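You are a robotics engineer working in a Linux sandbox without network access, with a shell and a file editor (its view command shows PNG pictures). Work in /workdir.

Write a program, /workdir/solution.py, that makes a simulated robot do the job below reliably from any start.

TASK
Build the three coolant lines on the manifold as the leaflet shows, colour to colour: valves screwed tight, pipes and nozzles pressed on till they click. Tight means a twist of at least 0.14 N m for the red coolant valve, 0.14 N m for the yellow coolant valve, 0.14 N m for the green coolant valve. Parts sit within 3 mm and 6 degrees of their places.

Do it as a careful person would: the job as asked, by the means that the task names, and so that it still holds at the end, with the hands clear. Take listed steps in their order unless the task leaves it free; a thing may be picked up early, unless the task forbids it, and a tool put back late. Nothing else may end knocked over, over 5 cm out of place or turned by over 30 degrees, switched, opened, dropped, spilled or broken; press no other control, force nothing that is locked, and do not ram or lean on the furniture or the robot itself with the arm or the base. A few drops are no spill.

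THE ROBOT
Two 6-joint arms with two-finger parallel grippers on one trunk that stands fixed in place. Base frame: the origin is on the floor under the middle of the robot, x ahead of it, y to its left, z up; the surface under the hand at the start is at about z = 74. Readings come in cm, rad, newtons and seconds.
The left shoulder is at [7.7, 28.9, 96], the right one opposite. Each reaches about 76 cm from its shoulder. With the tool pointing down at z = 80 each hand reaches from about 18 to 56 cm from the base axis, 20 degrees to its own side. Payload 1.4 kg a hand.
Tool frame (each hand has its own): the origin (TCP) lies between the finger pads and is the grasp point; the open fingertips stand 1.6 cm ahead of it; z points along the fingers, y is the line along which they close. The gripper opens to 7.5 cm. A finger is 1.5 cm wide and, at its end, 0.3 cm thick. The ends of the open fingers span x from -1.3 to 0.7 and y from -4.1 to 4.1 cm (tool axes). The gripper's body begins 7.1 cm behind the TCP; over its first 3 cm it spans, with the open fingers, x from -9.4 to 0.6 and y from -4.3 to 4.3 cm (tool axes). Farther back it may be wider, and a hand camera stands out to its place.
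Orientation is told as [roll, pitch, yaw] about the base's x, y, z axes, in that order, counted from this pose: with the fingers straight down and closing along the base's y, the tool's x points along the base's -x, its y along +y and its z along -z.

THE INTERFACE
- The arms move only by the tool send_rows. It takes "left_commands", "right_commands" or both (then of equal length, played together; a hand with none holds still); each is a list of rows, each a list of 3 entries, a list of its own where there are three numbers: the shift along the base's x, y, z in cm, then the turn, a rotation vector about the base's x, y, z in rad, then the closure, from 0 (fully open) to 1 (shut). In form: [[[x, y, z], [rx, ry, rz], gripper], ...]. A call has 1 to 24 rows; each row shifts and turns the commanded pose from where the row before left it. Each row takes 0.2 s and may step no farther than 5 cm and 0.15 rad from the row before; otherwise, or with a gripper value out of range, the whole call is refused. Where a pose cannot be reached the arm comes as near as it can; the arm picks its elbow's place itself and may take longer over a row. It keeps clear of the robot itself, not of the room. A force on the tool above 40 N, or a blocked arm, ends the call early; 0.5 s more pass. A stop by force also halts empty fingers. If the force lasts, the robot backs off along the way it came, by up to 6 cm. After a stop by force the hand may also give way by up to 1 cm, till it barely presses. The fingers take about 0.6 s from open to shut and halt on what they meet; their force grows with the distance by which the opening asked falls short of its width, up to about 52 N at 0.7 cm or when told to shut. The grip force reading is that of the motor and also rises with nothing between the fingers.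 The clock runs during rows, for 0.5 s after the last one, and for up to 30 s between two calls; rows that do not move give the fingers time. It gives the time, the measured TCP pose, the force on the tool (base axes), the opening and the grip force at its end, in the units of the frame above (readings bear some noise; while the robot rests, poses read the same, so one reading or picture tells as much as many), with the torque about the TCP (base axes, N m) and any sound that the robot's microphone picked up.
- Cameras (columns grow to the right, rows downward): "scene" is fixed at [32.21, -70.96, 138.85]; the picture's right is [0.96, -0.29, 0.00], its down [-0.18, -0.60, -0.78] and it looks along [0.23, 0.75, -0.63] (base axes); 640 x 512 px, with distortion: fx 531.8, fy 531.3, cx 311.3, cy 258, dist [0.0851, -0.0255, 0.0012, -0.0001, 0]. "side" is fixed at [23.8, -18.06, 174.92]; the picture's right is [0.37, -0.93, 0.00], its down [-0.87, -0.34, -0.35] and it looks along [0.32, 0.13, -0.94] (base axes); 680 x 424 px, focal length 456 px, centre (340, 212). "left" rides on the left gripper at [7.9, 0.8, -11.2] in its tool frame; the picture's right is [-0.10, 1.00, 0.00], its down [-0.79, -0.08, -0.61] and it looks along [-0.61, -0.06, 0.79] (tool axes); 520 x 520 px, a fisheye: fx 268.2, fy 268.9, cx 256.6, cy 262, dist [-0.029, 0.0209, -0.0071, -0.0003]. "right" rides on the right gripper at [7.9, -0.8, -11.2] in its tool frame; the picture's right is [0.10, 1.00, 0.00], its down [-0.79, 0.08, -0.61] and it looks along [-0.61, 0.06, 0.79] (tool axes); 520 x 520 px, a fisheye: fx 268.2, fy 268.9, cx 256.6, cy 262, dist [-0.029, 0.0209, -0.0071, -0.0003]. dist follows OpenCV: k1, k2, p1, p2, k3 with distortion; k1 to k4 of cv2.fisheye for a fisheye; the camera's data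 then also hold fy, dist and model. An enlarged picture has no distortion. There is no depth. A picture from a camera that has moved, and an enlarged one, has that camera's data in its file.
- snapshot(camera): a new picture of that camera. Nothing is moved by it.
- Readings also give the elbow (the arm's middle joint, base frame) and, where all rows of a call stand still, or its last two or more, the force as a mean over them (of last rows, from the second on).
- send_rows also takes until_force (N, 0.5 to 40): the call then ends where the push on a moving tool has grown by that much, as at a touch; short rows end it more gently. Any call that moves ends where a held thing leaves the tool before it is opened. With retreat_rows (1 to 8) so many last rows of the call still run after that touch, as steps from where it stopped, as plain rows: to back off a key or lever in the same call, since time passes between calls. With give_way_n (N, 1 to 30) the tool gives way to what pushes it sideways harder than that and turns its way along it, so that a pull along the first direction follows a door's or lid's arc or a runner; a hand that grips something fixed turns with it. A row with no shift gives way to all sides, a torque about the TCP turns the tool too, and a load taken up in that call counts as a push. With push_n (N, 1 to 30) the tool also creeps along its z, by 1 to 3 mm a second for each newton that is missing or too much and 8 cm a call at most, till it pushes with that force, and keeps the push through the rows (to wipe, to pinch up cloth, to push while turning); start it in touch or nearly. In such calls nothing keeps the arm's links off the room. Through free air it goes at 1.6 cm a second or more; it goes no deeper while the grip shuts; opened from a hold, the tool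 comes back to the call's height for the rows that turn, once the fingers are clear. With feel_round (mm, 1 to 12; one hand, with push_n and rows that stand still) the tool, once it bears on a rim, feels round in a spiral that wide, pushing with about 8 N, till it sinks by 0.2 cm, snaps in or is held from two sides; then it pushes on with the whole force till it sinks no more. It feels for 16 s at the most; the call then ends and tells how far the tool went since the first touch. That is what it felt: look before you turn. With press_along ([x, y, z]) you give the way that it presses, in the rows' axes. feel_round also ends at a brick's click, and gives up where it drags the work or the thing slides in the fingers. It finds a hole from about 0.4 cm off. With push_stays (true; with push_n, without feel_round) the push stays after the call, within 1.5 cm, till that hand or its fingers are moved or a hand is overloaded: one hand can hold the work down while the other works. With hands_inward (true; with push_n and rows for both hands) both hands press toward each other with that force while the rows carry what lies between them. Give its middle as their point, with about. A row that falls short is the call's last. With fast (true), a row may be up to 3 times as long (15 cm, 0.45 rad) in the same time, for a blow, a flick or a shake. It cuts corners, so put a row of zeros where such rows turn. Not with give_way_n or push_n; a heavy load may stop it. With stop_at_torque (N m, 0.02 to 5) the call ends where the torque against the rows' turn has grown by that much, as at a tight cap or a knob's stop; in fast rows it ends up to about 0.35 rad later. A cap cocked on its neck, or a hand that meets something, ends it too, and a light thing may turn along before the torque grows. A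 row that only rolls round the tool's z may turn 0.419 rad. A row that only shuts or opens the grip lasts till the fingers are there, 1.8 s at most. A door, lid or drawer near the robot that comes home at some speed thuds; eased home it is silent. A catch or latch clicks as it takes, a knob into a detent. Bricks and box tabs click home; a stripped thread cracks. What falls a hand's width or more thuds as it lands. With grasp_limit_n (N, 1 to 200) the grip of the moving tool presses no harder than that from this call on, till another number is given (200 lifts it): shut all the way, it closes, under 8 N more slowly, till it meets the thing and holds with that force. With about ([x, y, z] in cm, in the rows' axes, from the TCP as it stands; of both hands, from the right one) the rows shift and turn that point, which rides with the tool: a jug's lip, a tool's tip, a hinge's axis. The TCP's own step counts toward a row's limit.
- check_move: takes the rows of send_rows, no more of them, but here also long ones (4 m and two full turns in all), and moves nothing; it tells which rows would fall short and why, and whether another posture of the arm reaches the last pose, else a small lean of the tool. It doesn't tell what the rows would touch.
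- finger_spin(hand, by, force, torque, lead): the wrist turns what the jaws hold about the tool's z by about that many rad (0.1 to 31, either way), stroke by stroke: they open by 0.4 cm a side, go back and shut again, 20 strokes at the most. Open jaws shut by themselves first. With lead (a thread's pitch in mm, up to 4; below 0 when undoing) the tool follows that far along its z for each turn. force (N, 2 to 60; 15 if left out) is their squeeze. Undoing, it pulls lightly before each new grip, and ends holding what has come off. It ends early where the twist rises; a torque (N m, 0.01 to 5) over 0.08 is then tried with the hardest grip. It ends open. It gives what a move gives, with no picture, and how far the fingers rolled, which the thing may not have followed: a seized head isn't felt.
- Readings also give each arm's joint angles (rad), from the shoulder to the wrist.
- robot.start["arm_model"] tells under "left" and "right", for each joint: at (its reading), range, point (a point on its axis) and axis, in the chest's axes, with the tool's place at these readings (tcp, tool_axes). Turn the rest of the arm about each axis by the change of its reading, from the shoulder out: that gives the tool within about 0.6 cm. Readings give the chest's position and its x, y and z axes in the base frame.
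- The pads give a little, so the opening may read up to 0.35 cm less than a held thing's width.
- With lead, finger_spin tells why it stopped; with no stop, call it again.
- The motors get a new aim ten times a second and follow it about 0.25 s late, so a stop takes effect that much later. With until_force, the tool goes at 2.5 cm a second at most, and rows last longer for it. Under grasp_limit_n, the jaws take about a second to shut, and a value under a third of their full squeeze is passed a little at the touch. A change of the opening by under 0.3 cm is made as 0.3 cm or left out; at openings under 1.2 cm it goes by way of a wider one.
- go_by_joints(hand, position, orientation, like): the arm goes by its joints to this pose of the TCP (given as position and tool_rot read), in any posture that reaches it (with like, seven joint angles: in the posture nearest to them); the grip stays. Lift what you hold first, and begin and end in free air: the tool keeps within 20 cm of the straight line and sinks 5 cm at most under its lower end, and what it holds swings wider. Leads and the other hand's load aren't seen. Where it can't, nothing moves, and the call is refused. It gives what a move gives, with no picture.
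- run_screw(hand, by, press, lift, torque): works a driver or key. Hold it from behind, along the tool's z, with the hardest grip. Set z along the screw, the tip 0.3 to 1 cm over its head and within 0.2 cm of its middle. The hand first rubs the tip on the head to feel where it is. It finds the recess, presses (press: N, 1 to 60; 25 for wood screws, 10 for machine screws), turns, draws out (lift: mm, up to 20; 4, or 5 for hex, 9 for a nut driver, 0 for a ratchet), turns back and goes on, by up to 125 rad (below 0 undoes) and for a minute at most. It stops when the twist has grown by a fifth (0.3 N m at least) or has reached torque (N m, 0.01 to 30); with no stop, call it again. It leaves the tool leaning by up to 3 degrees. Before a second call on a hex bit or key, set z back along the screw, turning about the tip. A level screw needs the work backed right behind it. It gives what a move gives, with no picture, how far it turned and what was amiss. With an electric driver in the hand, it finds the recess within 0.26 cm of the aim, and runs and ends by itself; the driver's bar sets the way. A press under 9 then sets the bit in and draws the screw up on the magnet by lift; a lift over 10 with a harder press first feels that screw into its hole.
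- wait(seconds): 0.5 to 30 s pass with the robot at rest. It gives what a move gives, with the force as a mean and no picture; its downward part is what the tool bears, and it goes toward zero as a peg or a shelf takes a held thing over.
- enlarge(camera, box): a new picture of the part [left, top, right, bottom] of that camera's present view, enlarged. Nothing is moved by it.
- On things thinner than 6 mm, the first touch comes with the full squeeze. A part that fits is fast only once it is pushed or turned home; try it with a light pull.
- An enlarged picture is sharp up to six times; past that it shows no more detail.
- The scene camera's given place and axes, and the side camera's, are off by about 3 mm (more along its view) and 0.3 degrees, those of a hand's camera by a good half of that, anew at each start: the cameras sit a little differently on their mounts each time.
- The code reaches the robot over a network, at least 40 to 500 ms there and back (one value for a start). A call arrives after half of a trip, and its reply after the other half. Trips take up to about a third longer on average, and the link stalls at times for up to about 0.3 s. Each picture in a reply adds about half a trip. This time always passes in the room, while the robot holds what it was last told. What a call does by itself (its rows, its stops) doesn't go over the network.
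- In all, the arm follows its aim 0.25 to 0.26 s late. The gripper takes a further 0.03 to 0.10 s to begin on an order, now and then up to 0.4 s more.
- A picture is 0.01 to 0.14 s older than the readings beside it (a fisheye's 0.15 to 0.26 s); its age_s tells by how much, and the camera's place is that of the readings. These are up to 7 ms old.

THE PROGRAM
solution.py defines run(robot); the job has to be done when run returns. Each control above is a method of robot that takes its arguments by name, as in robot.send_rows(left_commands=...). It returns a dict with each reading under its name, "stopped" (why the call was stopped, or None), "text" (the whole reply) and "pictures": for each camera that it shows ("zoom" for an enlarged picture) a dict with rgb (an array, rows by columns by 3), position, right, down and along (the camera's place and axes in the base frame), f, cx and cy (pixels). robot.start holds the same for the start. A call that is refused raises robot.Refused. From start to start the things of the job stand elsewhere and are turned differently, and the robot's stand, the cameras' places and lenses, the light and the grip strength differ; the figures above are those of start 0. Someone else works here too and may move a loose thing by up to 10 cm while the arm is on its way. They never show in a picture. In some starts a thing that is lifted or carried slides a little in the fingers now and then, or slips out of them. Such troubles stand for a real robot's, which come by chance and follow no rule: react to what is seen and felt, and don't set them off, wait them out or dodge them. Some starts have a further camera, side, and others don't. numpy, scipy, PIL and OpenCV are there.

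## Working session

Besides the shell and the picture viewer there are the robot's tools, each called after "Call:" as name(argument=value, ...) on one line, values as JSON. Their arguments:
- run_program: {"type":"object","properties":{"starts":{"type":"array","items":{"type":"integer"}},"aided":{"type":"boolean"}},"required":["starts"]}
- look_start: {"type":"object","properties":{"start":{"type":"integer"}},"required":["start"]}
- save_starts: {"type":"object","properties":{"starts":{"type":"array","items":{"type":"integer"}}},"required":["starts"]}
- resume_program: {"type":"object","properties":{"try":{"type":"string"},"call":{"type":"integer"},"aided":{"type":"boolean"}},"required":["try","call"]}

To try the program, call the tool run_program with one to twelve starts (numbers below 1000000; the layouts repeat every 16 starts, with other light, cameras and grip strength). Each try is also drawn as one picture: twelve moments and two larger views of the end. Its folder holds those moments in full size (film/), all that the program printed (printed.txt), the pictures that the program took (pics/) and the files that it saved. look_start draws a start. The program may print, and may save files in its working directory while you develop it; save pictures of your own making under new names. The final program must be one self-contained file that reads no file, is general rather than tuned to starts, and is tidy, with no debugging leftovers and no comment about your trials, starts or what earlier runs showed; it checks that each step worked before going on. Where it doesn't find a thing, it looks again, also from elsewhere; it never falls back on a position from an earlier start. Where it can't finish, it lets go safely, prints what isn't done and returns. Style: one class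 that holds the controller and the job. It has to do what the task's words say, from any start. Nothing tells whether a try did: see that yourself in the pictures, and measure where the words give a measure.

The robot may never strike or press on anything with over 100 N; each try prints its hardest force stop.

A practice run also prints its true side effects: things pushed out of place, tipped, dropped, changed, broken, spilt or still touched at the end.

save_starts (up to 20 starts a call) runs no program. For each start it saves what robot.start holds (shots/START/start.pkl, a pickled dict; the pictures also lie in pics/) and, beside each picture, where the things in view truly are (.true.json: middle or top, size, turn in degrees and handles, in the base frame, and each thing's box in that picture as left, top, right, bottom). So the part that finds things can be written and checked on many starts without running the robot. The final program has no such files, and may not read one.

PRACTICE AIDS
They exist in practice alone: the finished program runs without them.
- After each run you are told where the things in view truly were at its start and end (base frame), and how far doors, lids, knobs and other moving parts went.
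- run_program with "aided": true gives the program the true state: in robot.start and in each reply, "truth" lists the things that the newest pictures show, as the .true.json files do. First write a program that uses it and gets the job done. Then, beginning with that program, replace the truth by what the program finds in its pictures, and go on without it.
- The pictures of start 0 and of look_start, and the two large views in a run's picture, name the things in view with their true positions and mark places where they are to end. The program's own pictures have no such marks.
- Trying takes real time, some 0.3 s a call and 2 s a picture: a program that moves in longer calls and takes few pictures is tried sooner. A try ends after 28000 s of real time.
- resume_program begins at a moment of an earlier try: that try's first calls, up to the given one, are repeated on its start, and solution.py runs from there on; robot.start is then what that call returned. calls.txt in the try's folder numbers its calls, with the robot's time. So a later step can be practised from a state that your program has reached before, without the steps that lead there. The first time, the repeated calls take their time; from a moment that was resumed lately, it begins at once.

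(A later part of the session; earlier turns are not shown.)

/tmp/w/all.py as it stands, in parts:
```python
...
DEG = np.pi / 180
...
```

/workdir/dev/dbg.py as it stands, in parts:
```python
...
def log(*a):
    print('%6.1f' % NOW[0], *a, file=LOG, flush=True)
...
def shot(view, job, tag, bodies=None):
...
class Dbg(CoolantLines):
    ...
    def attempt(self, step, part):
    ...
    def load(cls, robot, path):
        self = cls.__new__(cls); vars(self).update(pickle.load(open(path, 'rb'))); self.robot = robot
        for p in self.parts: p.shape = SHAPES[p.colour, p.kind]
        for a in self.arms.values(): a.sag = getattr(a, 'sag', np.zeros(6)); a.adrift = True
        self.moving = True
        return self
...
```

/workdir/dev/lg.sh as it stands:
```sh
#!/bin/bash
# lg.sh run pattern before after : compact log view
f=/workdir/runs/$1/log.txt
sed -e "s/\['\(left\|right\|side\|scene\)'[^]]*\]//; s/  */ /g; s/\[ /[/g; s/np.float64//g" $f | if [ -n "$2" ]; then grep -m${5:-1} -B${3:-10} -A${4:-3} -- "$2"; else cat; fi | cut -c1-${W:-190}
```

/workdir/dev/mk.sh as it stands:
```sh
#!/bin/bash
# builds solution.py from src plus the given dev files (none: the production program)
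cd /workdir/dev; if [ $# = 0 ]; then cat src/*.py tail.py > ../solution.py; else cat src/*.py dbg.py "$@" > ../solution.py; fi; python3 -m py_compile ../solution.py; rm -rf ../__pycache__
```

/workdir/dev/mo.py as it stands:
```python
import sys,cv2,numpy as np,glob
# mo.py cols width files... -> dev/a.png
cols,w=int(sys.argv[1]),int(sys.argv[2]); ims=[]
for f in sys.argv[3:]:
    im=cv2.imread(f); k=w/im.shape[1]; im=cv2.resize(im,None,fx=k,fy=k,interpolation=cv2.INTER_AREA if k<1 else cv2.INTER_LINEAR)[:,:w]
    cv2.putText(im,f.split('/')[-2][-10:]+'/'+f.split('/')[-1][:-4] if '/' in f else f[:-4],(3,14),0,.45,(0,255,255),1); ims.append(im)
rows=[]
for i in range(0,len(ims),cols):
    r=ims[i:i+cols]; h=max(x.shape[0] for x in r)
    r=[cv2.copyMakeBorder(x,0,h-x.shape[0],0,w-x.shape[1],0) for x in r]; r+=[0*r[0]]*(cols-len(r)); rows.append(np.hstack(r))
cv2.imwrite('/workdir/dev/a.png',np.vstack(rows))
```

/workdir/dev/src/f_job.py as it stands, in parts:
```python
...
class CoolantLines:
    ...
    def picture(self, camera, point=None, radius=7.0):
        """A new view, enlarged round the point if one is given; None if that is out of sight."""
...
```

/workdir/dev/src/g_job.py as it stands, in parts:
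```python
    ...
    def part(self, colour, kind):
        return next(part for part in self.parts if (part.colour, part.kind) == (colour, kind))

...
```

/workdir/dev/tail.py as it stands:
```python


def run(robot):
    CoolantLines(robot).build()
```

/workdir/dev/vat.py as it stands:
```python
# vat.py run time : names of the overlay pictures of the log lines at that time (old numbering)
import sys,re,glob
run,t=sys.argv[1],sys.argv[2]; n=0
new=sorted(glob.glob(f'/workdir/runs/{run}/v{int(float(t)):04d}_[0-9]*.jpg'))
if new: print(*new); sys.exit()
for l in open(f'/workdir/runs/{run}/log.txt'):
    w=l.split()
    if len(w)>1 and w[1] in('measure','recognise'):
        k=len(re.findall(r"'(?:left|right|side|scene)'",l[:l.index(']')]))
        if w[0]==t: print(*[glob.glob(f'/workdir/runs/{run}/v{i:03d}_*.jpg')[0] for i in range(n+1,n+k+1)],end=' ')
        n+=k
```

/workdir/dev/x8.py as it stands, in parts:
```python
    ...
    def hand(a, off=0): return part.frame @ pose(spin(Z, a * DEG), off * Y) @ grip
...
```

```bash
cd /workdir/dev; W=220 ./lg.sh 030_start9 | grep -n -E "TROUBLE|RAKE|rake|PICK|PUT|STEP|SAVED" | cut -c1-220 | head -80
```

```text
15: 110.4 SAVED 01 at call 54
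16: 110.4 STEP 1 handy_pick yellow valve [-5.64 -2.76 1.41] head -83 slope 1 sc 0.87 cpu 44
17: 110.4 PICK yellow valve [-5.64 -2.76 1.41] head -83 slope 1 sc 0.87 right cost 4.0 open 4.1 w 2.3 foot [-4.95 0. 1.05] slant -90 lean 12 q [32. 41. 101. 27. 6. -66.]
28: 167.8 PUT yellow valve [-17.96 14.85 1.43] head -105 slope 0 sc 0.86
29: 169.1 SAVED 02 at call 94
30: 169.1 STEP 2 handy_pick yellow pipe [2.51 -19.95 7.06] head 97 slope 90 sc 0.85 cpu 58
31: 169.1 STEP 3 handy_pick green pipe [2.51 -26.52 6.14] head 77 slope 90 sc 0.82 cpu 61
32: 169.1 STEP 4 handy_pick green valve [-5.84 2.45 1.39] head 130 slope -4 sc 0.77 cpu 64
33: 169.1 PICK green valve [-5.84 2.45 1.39] head 130 slope -4 sc 0.77 right cost 3.6 open 4.1 w 2.3 foot [4.65 0. -0.99] slant 110 lean 16 q [35. 53. 77. 51. -15. -95.]
44: 229.4 PUT green valve [-18.07 -12.12 1.43] head 60 slope -0 sc 0.70
45: 230.8 SAVED 05 at call 135
46: 230.8 STEP 5 handy_pick red valve [-1.67 14.68 1.45] head 4 slope -4 sc 0.83 cpu 78
47: 230.8 PICK red valve [-1.67 14.68 1.45] head 4 slope -4 sc 0.83 left cost 3.8 open 7.4 w 5.6 foot [0. -2.8 1.05] slant 136 lean 11 q [-29. 65. 53. 61. 11. 58.]
58: 291.6 PUT red valve [-14.94 39. 1.28] head 45 slope 1 sc 0.79
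59: 293.0 SAVED 06 at call 176
60: 293.0 STEP 6 handy_pick red pipe [6.17 -30.97 1.68] head 4 slope -15 sc 0.85 cpu 89
61: 293.0 PICK red pipe [6.17 -30.97 1.68] head 4 slope -15 sc 0.85 right cost 2.3 open 4.1 w 2.3 foot [5.93 0. -2.37] slant 120 lean 15 q [-9. 68. 48. 50. -2. -13.]
72: 349.7 PUT red pipe [-15.12 -30.06 1.23] head -15 slope -0 sc 0.82
73: 351.1 SAVED 07 at call 215
74: 351.1 STEP 7 handy_pick red nozzle [9.66 6.71 0.87] head -120 slope -14 sc 0.90 cpu 101
75: 351.1 PICK red nozzle [9.66 6.71 0.87] head -120 slope -14 sc 0.90 right cost 3.4 open 4.2 w 2.4 foot [-0.38 -0. 1.19] slant -70 lean 36 q [30. 71. 47. 27. -5. -29.]
86: 404.5 PUT red nozzle [-24.12 23.98 0.97] head -30 slope -14 sc 0.92
87: 405.8 SAVED 08 at call 254
88: 405.8 STEP 8 handy_pick yellow nozzle [19.79 20.83 1.27] head 118 slope -10 sc 0.92 cpu 110
89: 405.8 PICK yellow nozzle [19.79 20.83 1.27] head 118 slope -10 sc 0.92 left cost 3.6 open 4.2 w 2.4 foot [-0.31 0. 1.31] slant -50 lean 51 q [-10. 80. 36. 21. 30. 44.]
101: 470.0 PUT yellow nozzle [-24.2 0.17 1.15] head 45 slope -12 sc 0.90
102: 471.4 SAVED 09 at call 298
103: 471.4 STEP 9 handy_pick green nozzle [28.48 26.67 1.34] head -113 slope 6 sc 0.94 cpu 122
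104: 471.4 RAKE green nozzle [28.48 26.67 1.34] head -113 slope 6 sc 0.94
105: 471.4 rake plan left cost -7.3 bite 0.53 way [-0.87 -0.5 ] tip [0.63 0.03 2.6 ] lean 70 [-8. 84. 48. -20. -11. -76.]
111: 506.5 TROUBLE green nozzle RuntimeError('it is no longer where it was seen')
112: 515.0 SAVED 10 at call 320
113: 515.0 STEP 10 handy_pick green nozzle ? cpu 128
115: 516.4 RAKE green nozzle [34.34 25.28 1.33] head -91 slope 4 sc 0.93
116: 516.4 TROUBLE green nozzle RuntimeError('no hand can get at it')
117: 516.4 STEP 11 handy_pick green nozzle [34.34 25.28 1.33] head -91 slope 4 sc 0.93 cpu 131
118: 516.4 RAKE green nozzle [34.34 25.28 1.33] head -91 slope 4 sc 0.93
119: 516.4 TROUBLE green nozzle RuntimeError('no hand can get at it')
120: 516.4 SAVED 12 at call 327
121: 516.4 STEP 12 mount red valve [-14.94 39. 1.28] head 45 slope 1 sc 0.79 cpu 134
122: 516.4 SAVED 13 at call 327
123: 516.4 STEP 13 mount green valve [-18.07 -12.12 1.43] head 60 slope -0 sc 0.70 cpu 134
124: 516.4 SAVED 14 at call 327
125: 516.4 STEP 14 mount yellow valve [-17.96 14.85 1.43] head -105 slope 0 sc 0.86 cpu 134
126: 516.4 SAVED 15 at call 327
127: 516.4 STEP 15 mount red valve [-14.94 39. 1.28] head 45 slope 1 sc 0.79 cpu 134
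128: 516.4 SAVED 16 at call 327
129: 516.4 STEP 16 mount green valve [-18.07 -12.12 1.43] head 60 slope -0 sc 0.70 cpu 134
130: 516.4 SAVED 17 at call 327
131: 516.4 STEP 17 mount yellow valve [-17.96 14.85 1.43] head -105 slope 0 sc 0.86 cpu 134
132: 516.4 SAVED 18 at call 327
133: 516.4 STEP 18 mount red valve [-14.94 39. 1.28] head 45 slope 1 sc 0.79 cpu 134
134: 516.4 SAVED 19 at call 327
135: 516.4 STEP 19 mount green valve [-18.07 -12.12 1.43] head 60 slope -0 sc 0.70 cpu 134
136: 516.4 SAVED 20 at call 327
137: 516.4 STEP 20 mount yellow valve [-17.96 14.85 1.43] head -105 slope 0 sc 0.86 cpu 134
138: 516.4 SAVED 21 at call 327
139: 516.4 STEP 21 mount red valve [-14.94 39. 1.28] head 45 slope 1 sc 0.79 cpu 134
140: 516.4 SAVED 22 at call 327
141: 516.4 STEP 22 mount green valve [-18.07 -12.12 1.43] head 60 slope -0 sc 0.70 cpu 134
142: 516.4 SAVED 23 at call 327
143: 516.4 STEP 23 mount yellow valve [-17.96 14.85 1.43] head -105 slope 0 sc 0.86 cpu 134
144: 516.4 SAVED 24 at call 327
145: 516.4 STEP 24 mount red valve [-14.94 39. 1.28] head 45 slope 1 sc 0.79 cpu 134
146: 516.4 SAVED 25 at call 327
147: 516.4 STEP 25 mount green valve [-18.07 -12.12 1.43] head 60 slope -0 sc 0.70 cpu 134
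148: 516.4 SAVED 26 at call 327
149: 516.4 STEP 26 mount yellow valve [-17.96 14.85 1.43] head -105 slope 0 sc 0.86 cpu 134
```

```bash
cd /workdir/dev; W=240 ./lg.sh 030_start9 "RAKE green" 0 9; ls ../runs/030_start9/v04[7-9]* ../runs/030_start9/v05*; sed -n 298,322p ../runs/030_start9/calls.txt | cut -c1-160
```

```text
 471.4 RAKE green nozzle [28.48 26.67 1.34] head -113 slope 6 sc 0.94
 471.4 rake plan left cost -7.3 bite 0.53 way [-0.87 -0.5 ] tip [0.63 0.03 2.6 ] lean 70 [-8. 84. 48. -20. -11. -76.]
 491.5 measure left True fix 0.0 0.0 own 0.94 hand [-0.01 -0.05 -0.09 -0.04 0.12 0.38] [('green', 'nozzle', (177.0), (0.95))]
 491.5 check_place [-0.05 0.03 0.04] green nozzle [28.43 26.7 1.38] head -113 slope 5 sc 0.94
 497.1 settle True 2 [-0.08 -0.04 -0.14 0.04 0.09 -0.28] sag [-0.03 0.28 -0.51 0.19 -0.1 0.02]
 506.5 measure left False fix 0.0 0.0 own 0.00 hand [0. 0. 0. 0. 0. 0.] [('green', 'nozzle', (0.0), (0.0))]
 506.5 recognise green ['nozzle'] [25.83 25.2 1.38] [] 0.2s
 506.5 TROUBLE green nozzle RuntimeError('it is no longer where it was seen')
 515.0 SAVED 10 at call 320
 515.0 STEP 10 handy_pick green nozzle ? cpu 128
../runs/030_start9/v0491_085_left_m.jpg
../runs/030_start9/v0491_086_side_m.jpg
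../runs/030_start9/v0491_087_scene_m.jpg
../runs/030_start9/v0506_088_left_m.jpg
../runs/030_start9/v0506_089_side_m.jpg
../runs/030_start9/v0506_090_scene_m.jpg
../runs/030_start9/v0506_091_left_green.jpg
../runs/030_start9/v0506_092_side_green.jpg
../runs/030_start9/v0506_093_scene_green.jpg
../runs/030_start9/v0516_094_side_green.jpg
../runs/030_start9/v0516_095_scene_green.jpg
298 473.4 s snapshot
299 475.4 s snapshot
300 477.1 s snapshot
301 480.6 s send_rows
302 486.6 s send_rows
303 488.6 s send_rows
304 490.1 s send_rows
305 491.5 s wait
306 491.9 s enlarge
307 492.4 s enlarge
308 493.1 s snapshot
309 493.9 s enlarge
310 496.0 s send_rows
311 497.1 s send_rows
312 498.8 s send_rows
313 502.6 s send_rows
314 505.1 s send_rows
315 506.5 s wait
316 506.9 s enlarge
317 507.4 s enlarge
318 508.0 s snapshot
319 509.1 s enlarge
320 515.0 s send_rows
321 516.4 s wait
322 516.8 s snapshot
```

```bash
cd /workdir/dev; python3 mo.py 3 480 ../runs/030_start9/v0491* ../runs/030_start9/v0506_08* ../runs/030_start9/v0506_090*
```

```text
(no output)
```

View /workdir/dev/a.png

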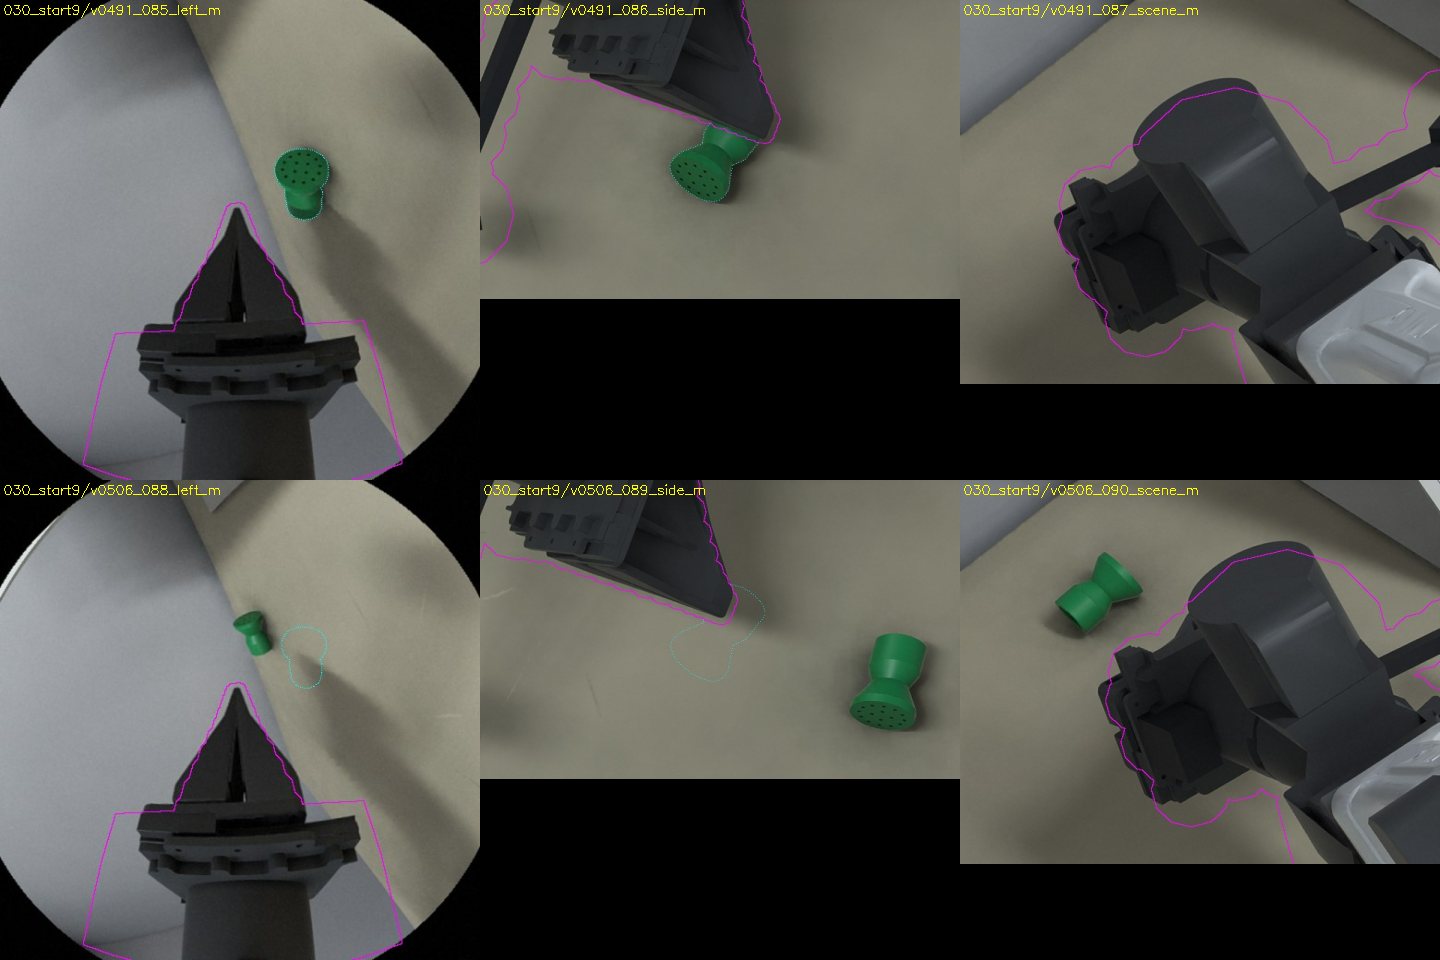

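```bash
cd /workdir/dev; for s in 3 4 7 8 10 12 13 15; do echo == $s; W=200 ./lg.sh 030_start$s | grep -E "TROUBLE|RAKE|rake|STOP" | cut -c1-200; done; cat t15.py; cat t13.py | head -40
```

```text
== 3
 287.3 RAKE green valve [28.37 28.09 1.47] head -131 slope 1 sc 0.91
 287.3 rake plan right cost -4.5 bite 0.35 way [-1. 0.] tip [0.95 -1.11 2.6 ] lean 67 [4. 85. 44. -9. 36. -62.]
 302.1 TROUBLE green valve RuntimeError('it is no longer where it was seen')
 318.7 RAKE green valve [28.37 28.09 1.46] head -131 slope 1 sc 0.91
 318.7 rake plan right cost -3.9 bite 0.59 way [-0.97 0.26] tip [0.98 -3.07 1.27] lean 56 [2. 87. 30. 15. 32. -41.]
 359.9 raked green valve [24.34 30.2 0.92] head -148 slope 1 sc 0.86
== 4
 423.6 RAKE red valve [21.55 25.49 1.24] head -73 slope 1 sc 0.90
 423.6 rake plan left cost -11.1 bite 0.83 way [-0.97 0.26] tip [2.17 -0.72 1.78] lean 53 [-13. 76. 46. 5. 15. 35.]
 453.0 raked red valve [15.82 26.21 1.35] head -62 slope 1 sc 0.91
== 7
 209.3 TROUBLE red valve RuntimeError('the fingers missed it')
 262.9 TROUBLE green valve RuntimeError('it is no longer where it was seen')
 270.5 RAKE yellow valve [28.84 31.11 1.39] head -104 slope 1 sc 0.90
 270.5 rake plan left cost -6.0 bite 0.35 way [-1. 0.] tip [1.28 -0.2 2.53] lean 61 [-8. 79. 50. -15. 6. 87.]
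 298.2 raked yellow valve [24.48 31.42 1.54] head -105 slope -0 sc 0.76
 369.4 call 305 send_rows STOP stopped in row 8 (left hand): the held thing left the tool; the commanded pose is now the measured one ['stopped in row 8 (left hand): the held thing left the tool; the 
 369.4 TROUBLE yellow valve RuntimeError('it slipped out of the fingers')
== 8
 172.6 call 87 send_rows STOP stopped in row 4 (left hand): the held thing left the tool; the commanded pose is now the measured one ['stopped in row 4 (left hand): the held thing left the tool; the c
 172.6 TROUBLE red nozzle RuntimeError('it slipped out of the fingers')
 309.1 RAKE green valve [25.39 24.01 1.46] head -102 slope 1 sc 0.92
 309.1 rake plan left cost -8.9 bite 0.67 way [-0.97 0.26] tip [2.12 0.06 2.2 ] lean 56 [-7. 85. 33. 6. 1. -64.]
 349.8 raked green valve [21.36 25.47 0.96] head -99 slope -4 sc 0.75
 349.8 RAKE green valve [21.36 25.47 0.96] head -99 slope -4 sc 0.75
 349.8 rake plan left cost -10.6 bite 0.79 way [-0.97 0.26] tip [1.64 -0.32 1.7 ] lean 43 [-7. 77. 41. 24. 27. 89.]
 388.4 raked green valve [16.08 26.73 1.46] head -101 slope -1 sc 0.90
== 10
 169.9 RAKE red nozzle [-2. 30.42 0.81] head -78 slope -14 sc 0.86
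 169.9 rake plan right cost -9.5 bite 0.79 way [-0. -1.] tip [-0.08 3.11 2.07] lean 50 [53. 75. 47. 6. 10. 62.]
 169.9 rake plan left cost -5.2 bite 0.78 way [-0.71 0.71] tip [0.67 -0.42 1.7 ] lean 56 [-8. 37. 141. -50. 19. 61.]
 208.6 raked red nozzle [-1.82 25.69 0.9 ] head -80 slope -14 sc 0.83
 208.6 RAKE red nozzle [-1.82 25.69 0.9 ] head -80 slope -14 sc 0.83
 208.6 rake plan right cost -10.2 bite 0.83 way [-0.5 -0.87] tip [0.13 2.89 1.76] lean 55 [58. 75. 45. 15. 38. 51.]
 208.6 rake plan left cost -4.0 bite 0.42 way [-0.71 0.71] tip [0.25 -0.69 1.91] lean 53 [-5. 41. 136. -46. 15. -68.]
 242.7 raked red nozzle [-2.43 21.35 0.91] head -57 slope -13 sc 0.87
== 12
 267.9 call 213 send_rows STOP stopped in row 18 (right hand): the held thing left the tool; the commanded pose is now the measured one ['stopped in row 18 (right hand): the held thing left the tool; 
 267.9 TROUBLE green nozzle RuntimeError('it slipped out of the fingers')
 313.2 RAKE yellow valve [26.07 20.98 1.41] head -10 slope 1 sc 0.87
 313.2 rake plan left cost -8.2 bite 0.67 way [-0.71 0.71] tip [0.81 -1.79 1.88] lean 67 [-16. 87. 36. -6. -20. -68.]
 339.0 raked yellow valve [22.82 24.73 1.15] head -13 slope 0 sc 0.87
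 339.0 RAKE yellow valve [22.82 24.73 1.15] head -13 slope 0 sc 0.87
 339.0 rake plan left cost -10.0 bite 0.88 way [-0.71 0.71] tip [2.23 -1.7 1.72] lean 66 [-15. 79. 56. -17. -2. 54.]
 366.0 raked yellow valve [22.19 28. 1.51] head -47 slope -3 sc 0.81
 408.9 call 338 send_rows STOP stopped in row 11 (left hand): the held thing left the tool; the commanded pose is now the measured one ['stopped in row 11 (left hand): the held thing left the tool; th
 408.9 TROUBLE yellow valve RuntimeError('it slipped out of the fingers')
== 13
 136.0 call 83 send_rows STOP stopped in row 1 (right hand): the force on the tool passed its limit at 40 N (the readings are from after the stop); the commanded pose is now the measured one ['stopped
 140.4 TROUBLE green valve RuntimeError('the fingers missed it')
 207.2 RAKE yellow valve [27.79 29.34 1.25] head 86 slope -0 sc 0.83
 207.2 rake plan left cost -7.7 bite 0.67 way [-0.97 -0.26] tip [1.85 1.23 1.96] lean 65 [-2. 90. 29. -1. 27. 63.]
 238.0 raked yellow valve [23.18 28.13 1.37] head 91 slope -0 sc 0.82
 295.7 RAKE green valve [-2.67 30.37 1.2 ] head -106 slope -3 sc 0.83
 295.7 rake plan right cost -9.0 bite 0.51 way [-0.5 -0.87] tip [1.29 2.62 2.41] lean 59 [54. 72. 56. -9. -1. -16.]
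 295.7 rake plan left cost -5.4 bite 0.77 way [-0.71 0.71] tip [0.01 -3.2 1.2 ] lean 24 [-3. 43. 102. 19. 18. -42.]
 332.1 raked green valve [-4.47 26.37 1.3 ] head -80 slope 0 sc 0.89
== 15
 303.6 RAKE red nozzle [7.25 20.65 0.89] head -103 slope -13 sc 0.89
 303.6 rake plan right cost -7.5 bite 0.71 way [-0. -1.] tip [0.04 3.02 1.97] lean 50 [41. 81. 33. 19. 10. 38.]
 303.6 rake plan left cost -6.1 bite 0.68 way [0.5 0.87] tip [0.13 -0.66 1.83] lean 47 [-12. 46. 113. -29. 7. -93.]
 331.1 raked red nozzle [8.25 16.29 0.81] head -74 slope -13 sc 0.75
 331.1 RAKE red nozzle [8.25 16.29 0.81] head -74 slope -13 sc 0.75
 331.1 rake plan right cost -9.2 bite 1.07 way [-0. -1.] tip [-0.21 3.22 1.42] lean 51 [39. 72. 53. 7. 7. 19.]
 331.1 rake plan left cost -7.2 bite 0.84 way [0.5 0.87] tip [-0.51 -1.67 0.65] lean 36 [-18. 58. 73. 16. 21. 1.]
 355.2 raked red nozzle [10.24 13.45 0.77] head -24 slope -14 sc 0.71
from t13 import *
for s,c,k in [(1,'red','nozzle'),(10,'red','nozzle'),(15,'red','nozzle'),(3,'green','valve'),(4,'red','valve'),(7,'yellow','valve'),(8,'green','valve'),(9,'green','nozzle'),(12,'yellow','valve'),(13,'yellow','valve')]:
    job=layout(s); p=job.part(c,k); t=time.time()
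    if job.remoteness(p)>62:
        for o in job.parts:
            if o is not p and job.remoteness(o)>58: o.frame=None
    print(s,pp(p)[:-8],'r %.1f'%min(length((middle(p)-a.root[:3,3])[:2]) for a in job.arms.values()),pl(job.plan_moving_pick(p),p))
    for a in job.arms.values(): q=job.plan_rake(a,p)
from lib import *
runs={s:f'023_start{s}' for s in range(8)}; runs.update({s:f'024_start{s}' for s in (3,4,8,9,10,11,12,13,14,15)})
def layout(s):
    job=state(runs[s],'survey'); T=truth(s); B=inverse(true_bench(s))
    for a in job.arms.values(): a.sag=np.zeros(6)
    job.foreseen=[]; job.parts.sort(key=lambda p:list(SHAPES).index((p.colour,p.kind)))
    for p in job.parts:
        p.in_port=p.handy=False; p.misses=0
        if p.frame is None:
            t=T[p.colour,p.kind]; p.frame=centred(p,lying(p,(t['yaw']+90)*DEG),carry(B,t['centre']))
    return job
if __name__=='__main__':
  for s in map(int,sys.argv[1:]):
    job=layout(s)
    for p in job.parts:
        plan=job.plan_mounting_pick(p); mv=None
        if not plan or plan.cost>3: mv=job.plan_moving_pick(p)
        f=lambda q:q and '%s %.1f'%(q.arm.name[0],q.cost)
        if (not plan or plan.cost>3) and (not mv or mv.cost>3.2): print(s,pp(p)[:-8],'r=%.0f'%min(length((middle(p)-a.root[:3,3])[:2]) for a in job.arms.values()),'|',f(plan),'|',f(mv), 'XXXXXX' if not(plan or mv) else '')
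```

```bash
cd /workdir/dev; W=230 ./lg.sh 030_start3 "TROUBLE green valve" 5 0;  W=230 ./lg.sh 030_start7 "TROUBLE green valve" 7 0; W=230 ./lg.sh 030_start7 "TROUBLE red valve" 9 0; W=230 ./lg.sh 030_start13 "TROUBLE green valve" 10 0; python3 mo.py 4 400 $(python3 vat.py 030_start3 302.1) $(python3 vat.py 030_start7 262.9)
```

```text
 287.3 STEP 9 handy_pick green valve [28.37 28.09 1.47] head -131 slope 1 sc 0.91 cpu 97
 287.3 RAKE green valve [28.37 28.09 1.47] head -131 slope 1 sc 0.91
 287.3 rake plan right cost -4.5 bite 0.35 way [-1. 0.] tip [0.95 -1.11 2.6 ] lean 67 [4. 85. 44. -9. 36. -62.]
 302.1 measure right False fix 0.0 0.0 own 0.00 hand [0. 0. 0. 0. 0. 0.] [('green', 'valve', (115.0), (0.45))]
 302.1 recognise green ['valve'] [28.37 28.09 1.47] [] 4.2s
 302.1 TROUBLE green valve RuntimeError('it is no longer where it was seen')
 237.1 picked 2.26
 250.5 PUT yellow nozzle [-15.02 38.97 1.04] head 75 slope -12 sc 0.88
 251.6 SAVED 08 at call 200
 251.6 STEP 8 handy_pick green valve [18.77 25.5 1.33] head 150 slope -0 sc 0.91 cpu 94
 251.6 PICK green valve [18.77 25.5 1.33] head 150 slope -0 sc 0.91 left cost 1.8 open 5.0 w 3.2 foot [-2.3 0.44 2.63] slant -50 lean 40 q [-9. 68. 54. 15. 13. 17.]
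 262.9 measure left False fix 17.0 0.68 own 0.00 hand [0. 0. 0. 0. 0. 0.] [('green', 'valve', (9.0), (0.03))]
 262.9 recognise green ['valve'] [18.77 25.5 1.33] [] 0.3s
 262.9 TROUBLE green valve RuntimeError('it is no longer where it was seen')
 182.1 STEP 6 handy_pick red valve [5.06 14.98 1.18] head 164 slope -0 sc 0.81 cpu 77
 182.1 PICK red valve [5.06 14.98 1.18] head 164 slope -0 sc 0.81 left cost 3.4 open 4.2 w 2.4 foot [-0.52 0.03 1.24] slant -70 lean 20 q [-26. 67. 51. 39. -3. -8.]
 193.4 measure left True fix 275.0 0.95 own 0.93 hand [-0.15 -0.02 -0.11 0.18 -0.16 -0.01] [('red', 'valve', (287.0), (0.86))]
 193.4 check_place [-0.09 0.09 0.16] red valve [4.97 15.07 1.34] head 164 slope -1 sc 0.82
 193.4 replan left cost 3.2 open 4.2 w 2.4 foot [-0.52 0.02 0.89] slant -70 lean 21 q [-25. 67. 50. 39. -3. -8.]
 197.7 measure left True fix 253.0 0.95 own 0.91 hand [-0.01 -0.03 0.01 0.01 0.06 0.04] [('red', 'valve', (273.0), (0.83))]
 197.7 check_place [-0.05 0.01 0.02] red valve [4.92 15.08 1.36] head 164 slope -1 sc 0.79
 197.7 replan left cost 3.1 open 4.2 w 2.4 foot [-0.52 0.02 0.89] slant -70 lean 21 q [-25. 66. 51. 38. -3. -7.]
 203.0 settle True 3 [-0.05 -0.03 0.04 -0.13 -0.32 -0.08] sag [-0.07 -0.14 0.09 -0.51 -0.17 0.15]
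 209.3 TROUBLE red valve RuntimeError('the fingers missed it')
 97.5 STEP 3 handy_pick green valve [-2.6 30.46 1.21] head -108 slope -4 sc 0.86 cpu 50
 97.5 PICK green valve [-2.6 30.46 1.21] head -108 slope -4 sc 0.86 right cost 5.9 open 3.2 w 2.3 foot [-3.79 -0. 4.23] slant -50 lean 44 q [48. 73. 49. 15. -19. -16.]
 120.7 measure right True fix 120.0 0.92 own 0.78 hand [0.22 -0.34 -0.87 -0.38 -0.25 0.44] [('green', 'valve', (186.0), (0.67))]
 120.7 check_place [-0.02 -0.1 0.05] green valve [-2.63 30.36 1.26] head -106 slope -3 sc 0.81
 120.7 replan right cost 6.1 open 3.2 w 2.3 foot [-3.79 -0. 4.23] slant -50 lean 43 q [48. 73. 45. 19. -20. -17.]
 125.2 measure right True fix 127.0 0.95 own 0.74 hand [0.02 -0.04 0.11 0.16 -0.16 0.32] [('green', 'valve', (161.0), (0.63))]
 125.2 check_place [-0.04 0.01 -0.06] green valve [-2.67 30.37 1.2 ] head -106 slope -3 sc 0.83
 125.2 replan right cost 5.9 open 3.2 w 2.3 foot [-3.79 0. 4.23] slant -50 lean 43 q [48. 73. 45. 19. -19. -17.]
 133.3 settle False 5 [-0.28 -0.34 -0.68 -0.84 0.58 -0.09] sag [-0.12 -0.82 2.15 -0.69 -0.09 -0.15]
 136.0 call 83 send_rows STOP stopped in row 1 (right hand): the force on the tool passed its limit at 40 N (the readings are from after the stop); the commanded pose is now the measured one ['stopped in row 1 (right hand): the fo
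 140.4 TROUBLE green valve RuntimeError('the fingers missed it')
```

View /workdir/dev/a.png

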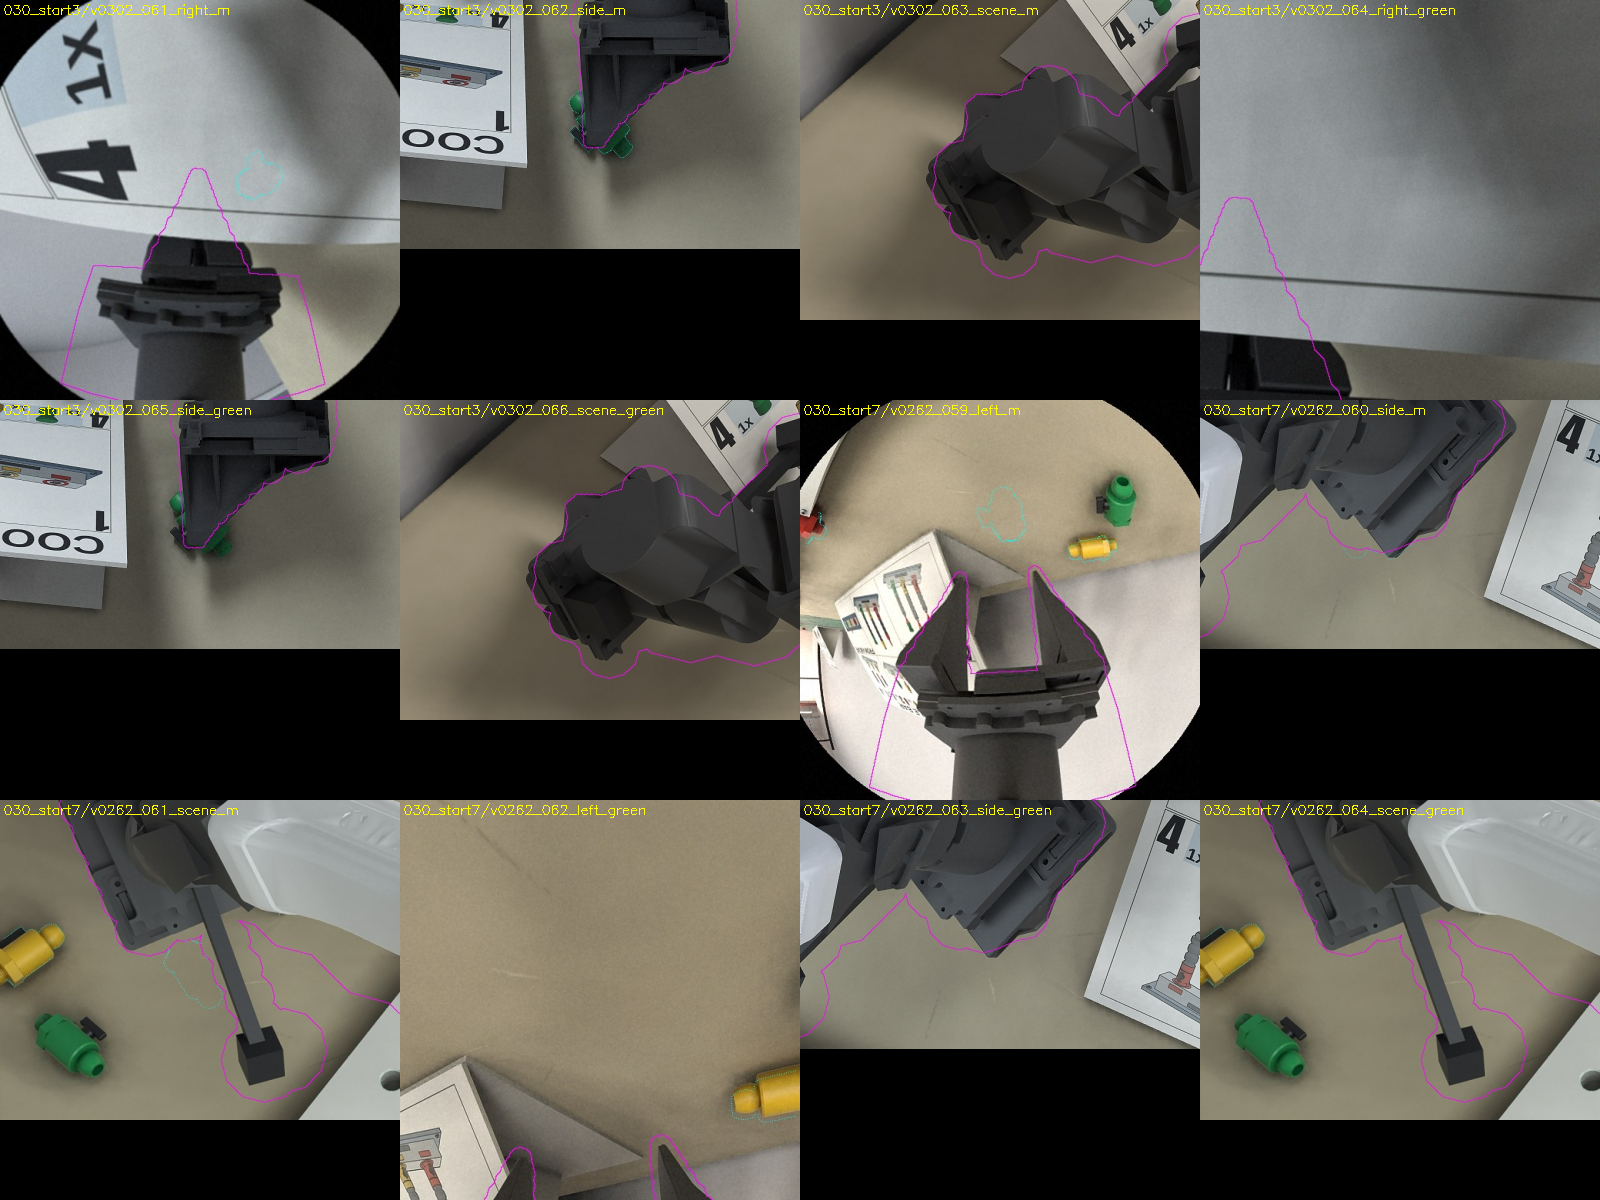

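```bash
cd /workdir/dev; python3 mo.py 3 520 $(python3 vat.py 030_start13 125.2) $(python3 vat.py 030_start7 197.7); sed -n 72,88p ../runs/030_start13/calls.txt; ls ../runs/030_start13/film; W=230 ./lg.sh 030_start13 "TROUBLE green valve" 0 6;  W=230 ./lg.sh 030_start7 "TROUBLE red valve" 0 6
```

```text
72 125.3 s enlarge
73 125.6 s enlarge
74 125.8 s snapshot
75 126.5 s enlarge
76 128.8 s send_rows
77 129.7 s send_rows
78 130.6 s send_rows
79 131.4 s send_rows
80 132.3 s send_rows
81 133.3 s send_rows
82 135.0 s send_rows
83 136.0 s send_rows
84 136.9 s send_rows
85 137.9 s send_rows
86 139.0 s send_rows
87 140.4 s send_rows
88 141.6 s wait
00_0s.png
01_16s.png
02_50s.png
03_81s.png
04_99s.png
05_116s.png
06_153s.png
07_165s.png
08_206s.png
09_237s.png
10_301s.png
11_352s.png
 140.4 TROUBLE green valve RuntimeError('the fingers missed it')
 150.3 SAVED 04 at call 91
 150.3 STEP 4 handy_pick yellow pipe [2.59 -19.83 6.98] head 40 slope 89 sc 0.82 cpu 57
 151.4 STEP 5 handy_pick green pipe [2.54 -26.45 6.07] head 41 slope 89 sc 0.83 cpu 60
 151.4 STEP 6 handy_pick red valve [4.29 40.36 1.2 ] head 123 slope -0 sc 0.85 cpu 63
 151.4 STEP 7 handy_pick green nozzle [11.72 -8.28 1.4 ] head -82 slope 5 sc 0.92 cpu 66
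 151.4 STEP 8 handy_pick red nozzle [8.14 10.8 0.83] head 61 slope -13 sc 0.90 cpu 68
 209.3 TROUBLE red valve RuntimeError('the fingers missed it')
 213.3 SAVED 07 at call 162
 213.3 STEP 7 handy_pick yellow nozzle [17.84 33.64 1.32] head -75 slope -14 sc 0.93 cpu 85
 214.3 PICK yellow nozzle [17.84 33.64 1.32] head -75 slope -14 sc 0.93 left cost 3.4 open 4.2 w 2.4 foot [-0.38 0. 0.91] slant -110 lean 24 q [2. 65. 58. 29. 2. -95.]
 223.2 measure left True fix 27.0 1.0 own 0.81 hand [0.04 -0. 0. 0.08 0.03 0.01] [('yellow', 'nozzle', (129.0), (0.81))]
 223.2 check_place [-0.06 0.08 0.02] yellow nozzle [17.78 33.72 1.35] head -75 slope -14 sc 0.90
 223.2 replan left cost 3.3 open 4.2 w 2.4 foot [-0.38 0. 0.91] slant -110 lean 24 q [2. 65. 59. 29. 2. -95.]
```

View /workdir/dev/a.png

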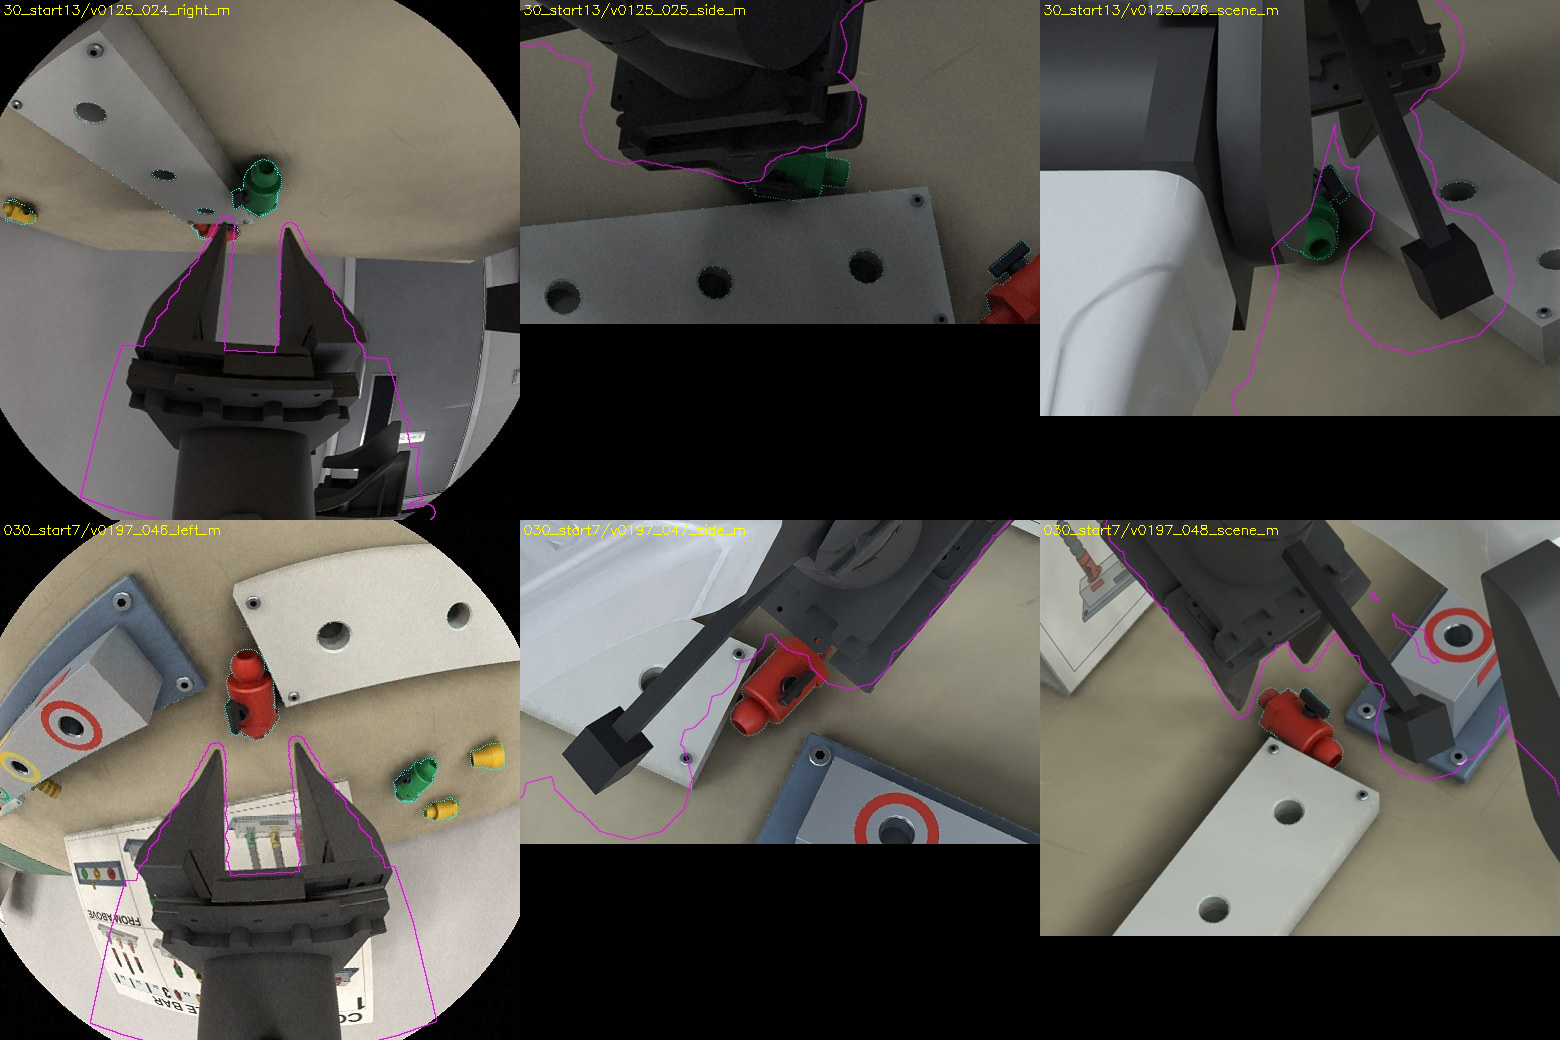

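```bash
cd /workdir/dev; grep SAVED ../runs/030_start13/log.txt | head -3; grep SAVED ../runs/030_start7/log.txt | head -7; cat > x25.py <<'EOF'
class V(Dbg):
    def send(self, arm, aims, *a, **k):
        r = super().send(arm, aims, *a, **k)
        log('s', len(aims), 'aim', np.rint(arm.aim / DEG), 'lead', (arm.aim - arm.motors) / DEG, 'F', arm.load[:3], 'hand', arm.hand[:3, 3], 'open', arm.opening)
        return r
    def set_jaws(self, arm, opening):
        super().set_jaws(arm, opening)
        if opening == 0:
            for c in [arm.name] + self.fixed_cameras:
                v = self.picture(c, arm.hand[:3, 3], 8 if c == arm.name else 25)
                if v: shot(v, self, 'shut')
    def settle(self, arm, goal, *a, **k):
        r = super().settle(arm, goal, *a, **k)
        for c in self.fixed_cameras: shot(self.picture(c), self, 'settled')
        return r
@guarded
def run(robot):
    far = robot.start['time_s'] > 150
    job = V.load(robot, '/workdir/runs/030_start7/state_06.pkl' if far else '/workdir/runs/030_start13/state_03.pkl')
    job.attempt(job.handy_pick, job.part('red' if far else 'green', 'valve'))
EOF
./mk.sh x25.py; python3 mo.py 2 700 ../runs/030_start13/film/05_116s.png ../runs/030_start13/film/06_153s.png
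```

```text
  97.5 SAVED 01 at call 54
 150.3 SAVED 04 at call 91
 207.2 SAVED 09 at call 141
  89.7 SAVED 01 at call 53
 130.1 SAVED 03 at call 93
 182.1 SAVED 06 at call 135
 213.3 SAVED 07 at call 162
 251.6 SAVED 08 at call 200
 373.6 SAVED 10 at call 308
 422.2 SAVED 11 at call 353
```

View /workdir/dev/a.png

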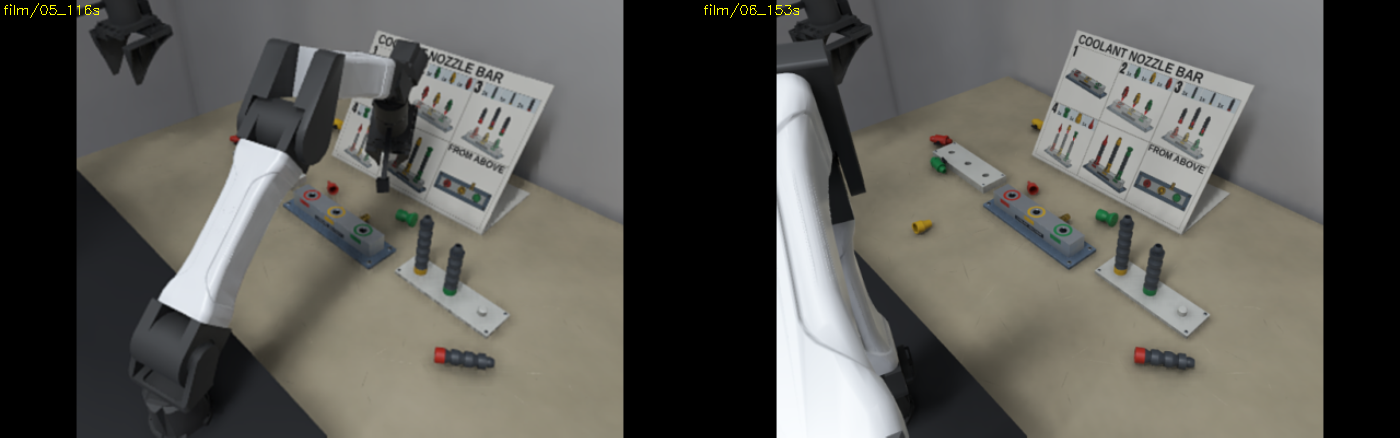

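```bash
cd /workdir/dev; sed -i 's/state_03/state_01/' x25.py; sed -i "s/    job.attempt(job.handy_pick, job.part('red' if far else 'green', 'valve'))/    job.attempt(job.relocate, job.part('red' if far else 'green', 'valve'))/" x25.py; ./mk.sh x25.py
```

```text
(no output)
```

Call:
resume_program(try="030_start13", call=54)

```text
start 13: the program ran to its end; ended at 146 s after 41 calls; force stops 0; side effects: none; picture: runs/031_start13/film.png
truly, at the start (base frame, cm): red coolant valve middle [54.0, 32.6, 75.2], turned -147.0 degrees; short jointed pipe middle [42.9, -44.1, 75.2], turned -52.0 degrees; red needle nozzle middle [58.1, 3.2, 74.9], turned 61.0 degrees; yellow coolant valve middle [77.4, 21.8, 75.2], turned 176.0 degrees; long jointed pipe middle [52.5, -27.4, 81.1], turned -90.0 degrees; yellow wide nozzle middle [32.9, 7.5, 75.1], turned 2.0 degrees; green coolant valve middle [47.7, 22.8, 75.5], turned 169.0 degrees; medium jointed pipe middle [52.5, -34.0, 80.1], turned -90.0 degrees; green shower nozzle middle [61.7, -15.8, 75.4], turned 98.0 degrees
truly, at the end (base frame, cm): red coolant valve middle [54.0, 32.6, 75.2], turned -147.0 degrees; short jointed pipe middle [42.9, -44.1, 75.2], turned -52.0 degrees; red needle nozzle middle [58.1, 3.2, 74.9], turned 61.0 degrees; yellow coolant valve middle [77.4, 21.8, 75.2], turned 176.0 degrees; long jointed pipe middle [52.5, -27.4, 81.1], turned -90.0 degrees; yellow wide nozzle middle [32.9, 7.5, 75.1], turned 2.0 degrees; green coolant valve middle [29.4, -52.2, 75.5], turned 122.0 degrees; medium jointed pipe middle [52.5, -34.0, 80.1], turned -90.0 degrees; green shower nozzle middle [61.7, -15.8, 75.4], turned 98.0 degrees
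```

Call:
resume_program(try="030_start7", call=135)

```text
start 7: the program ran to its end; ended at 225 s after 44 calls; force stops 0; side effects: none; picture: runs/032_start7/film.png
truly, at the start (base frame, cm): red coolant valve middle [55.0, 7.3, 75.5], turned 74.0 degrees; short jointed pipe middle [47.2, -31.1, 75.6], turned 106.0 degrees; red needle nozzle middle [34.9, 18.5, 74.9], turned -122.0 degrees; yellow coolant valve middle [79.3, 23.5, 75.2], turned -13.0 degrees; long jointed pipe middle [52.5, -27.4, 81.1], turned -90.0 degrees; yellow wide nozzle middle [68.0, 26.2, 75.1], turned -76.0 degrees; green coolant valve middle [68.6, 17.7, 75.2], turned -120.0 degrees; medium jointed pipe middle [52.5, -34.0, 80.1], turned -90.0 degrees; green shower nozzle middle [58.5, 24.9, 75.4], turned -128.0 degrees
truly, at the end (base frame, cm): red coolant valve middle [35.2, 34.4, 75.5], turned -165.0 degrees; short jointed pipe middle [24.7, 2.7, 75.2], turned 52.0 degrees; red needle nozzle middle [34.9, 18.5, 74.9], turned -122.0 degrees; yellow coolant valve middle [79.3, 23.5, 75.2], turned -13.0 degrees; long jointed pipe middle [52.5, -27.4, 81.1], turned -90.0 degrees; yellow wide nozzle middle [68.0, 26.2, 75.1], turned -76.0 degrees; green coolant valve middle [68.6, 17.7, 75.2], turned -120.0 degrees; medium jointed pipe middle [52.5, -34.0, 80.1], turned -90.0 degrees; green shower nozzle middle [32.3, -13.7, 75.4], turned -74.0 degrees
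```

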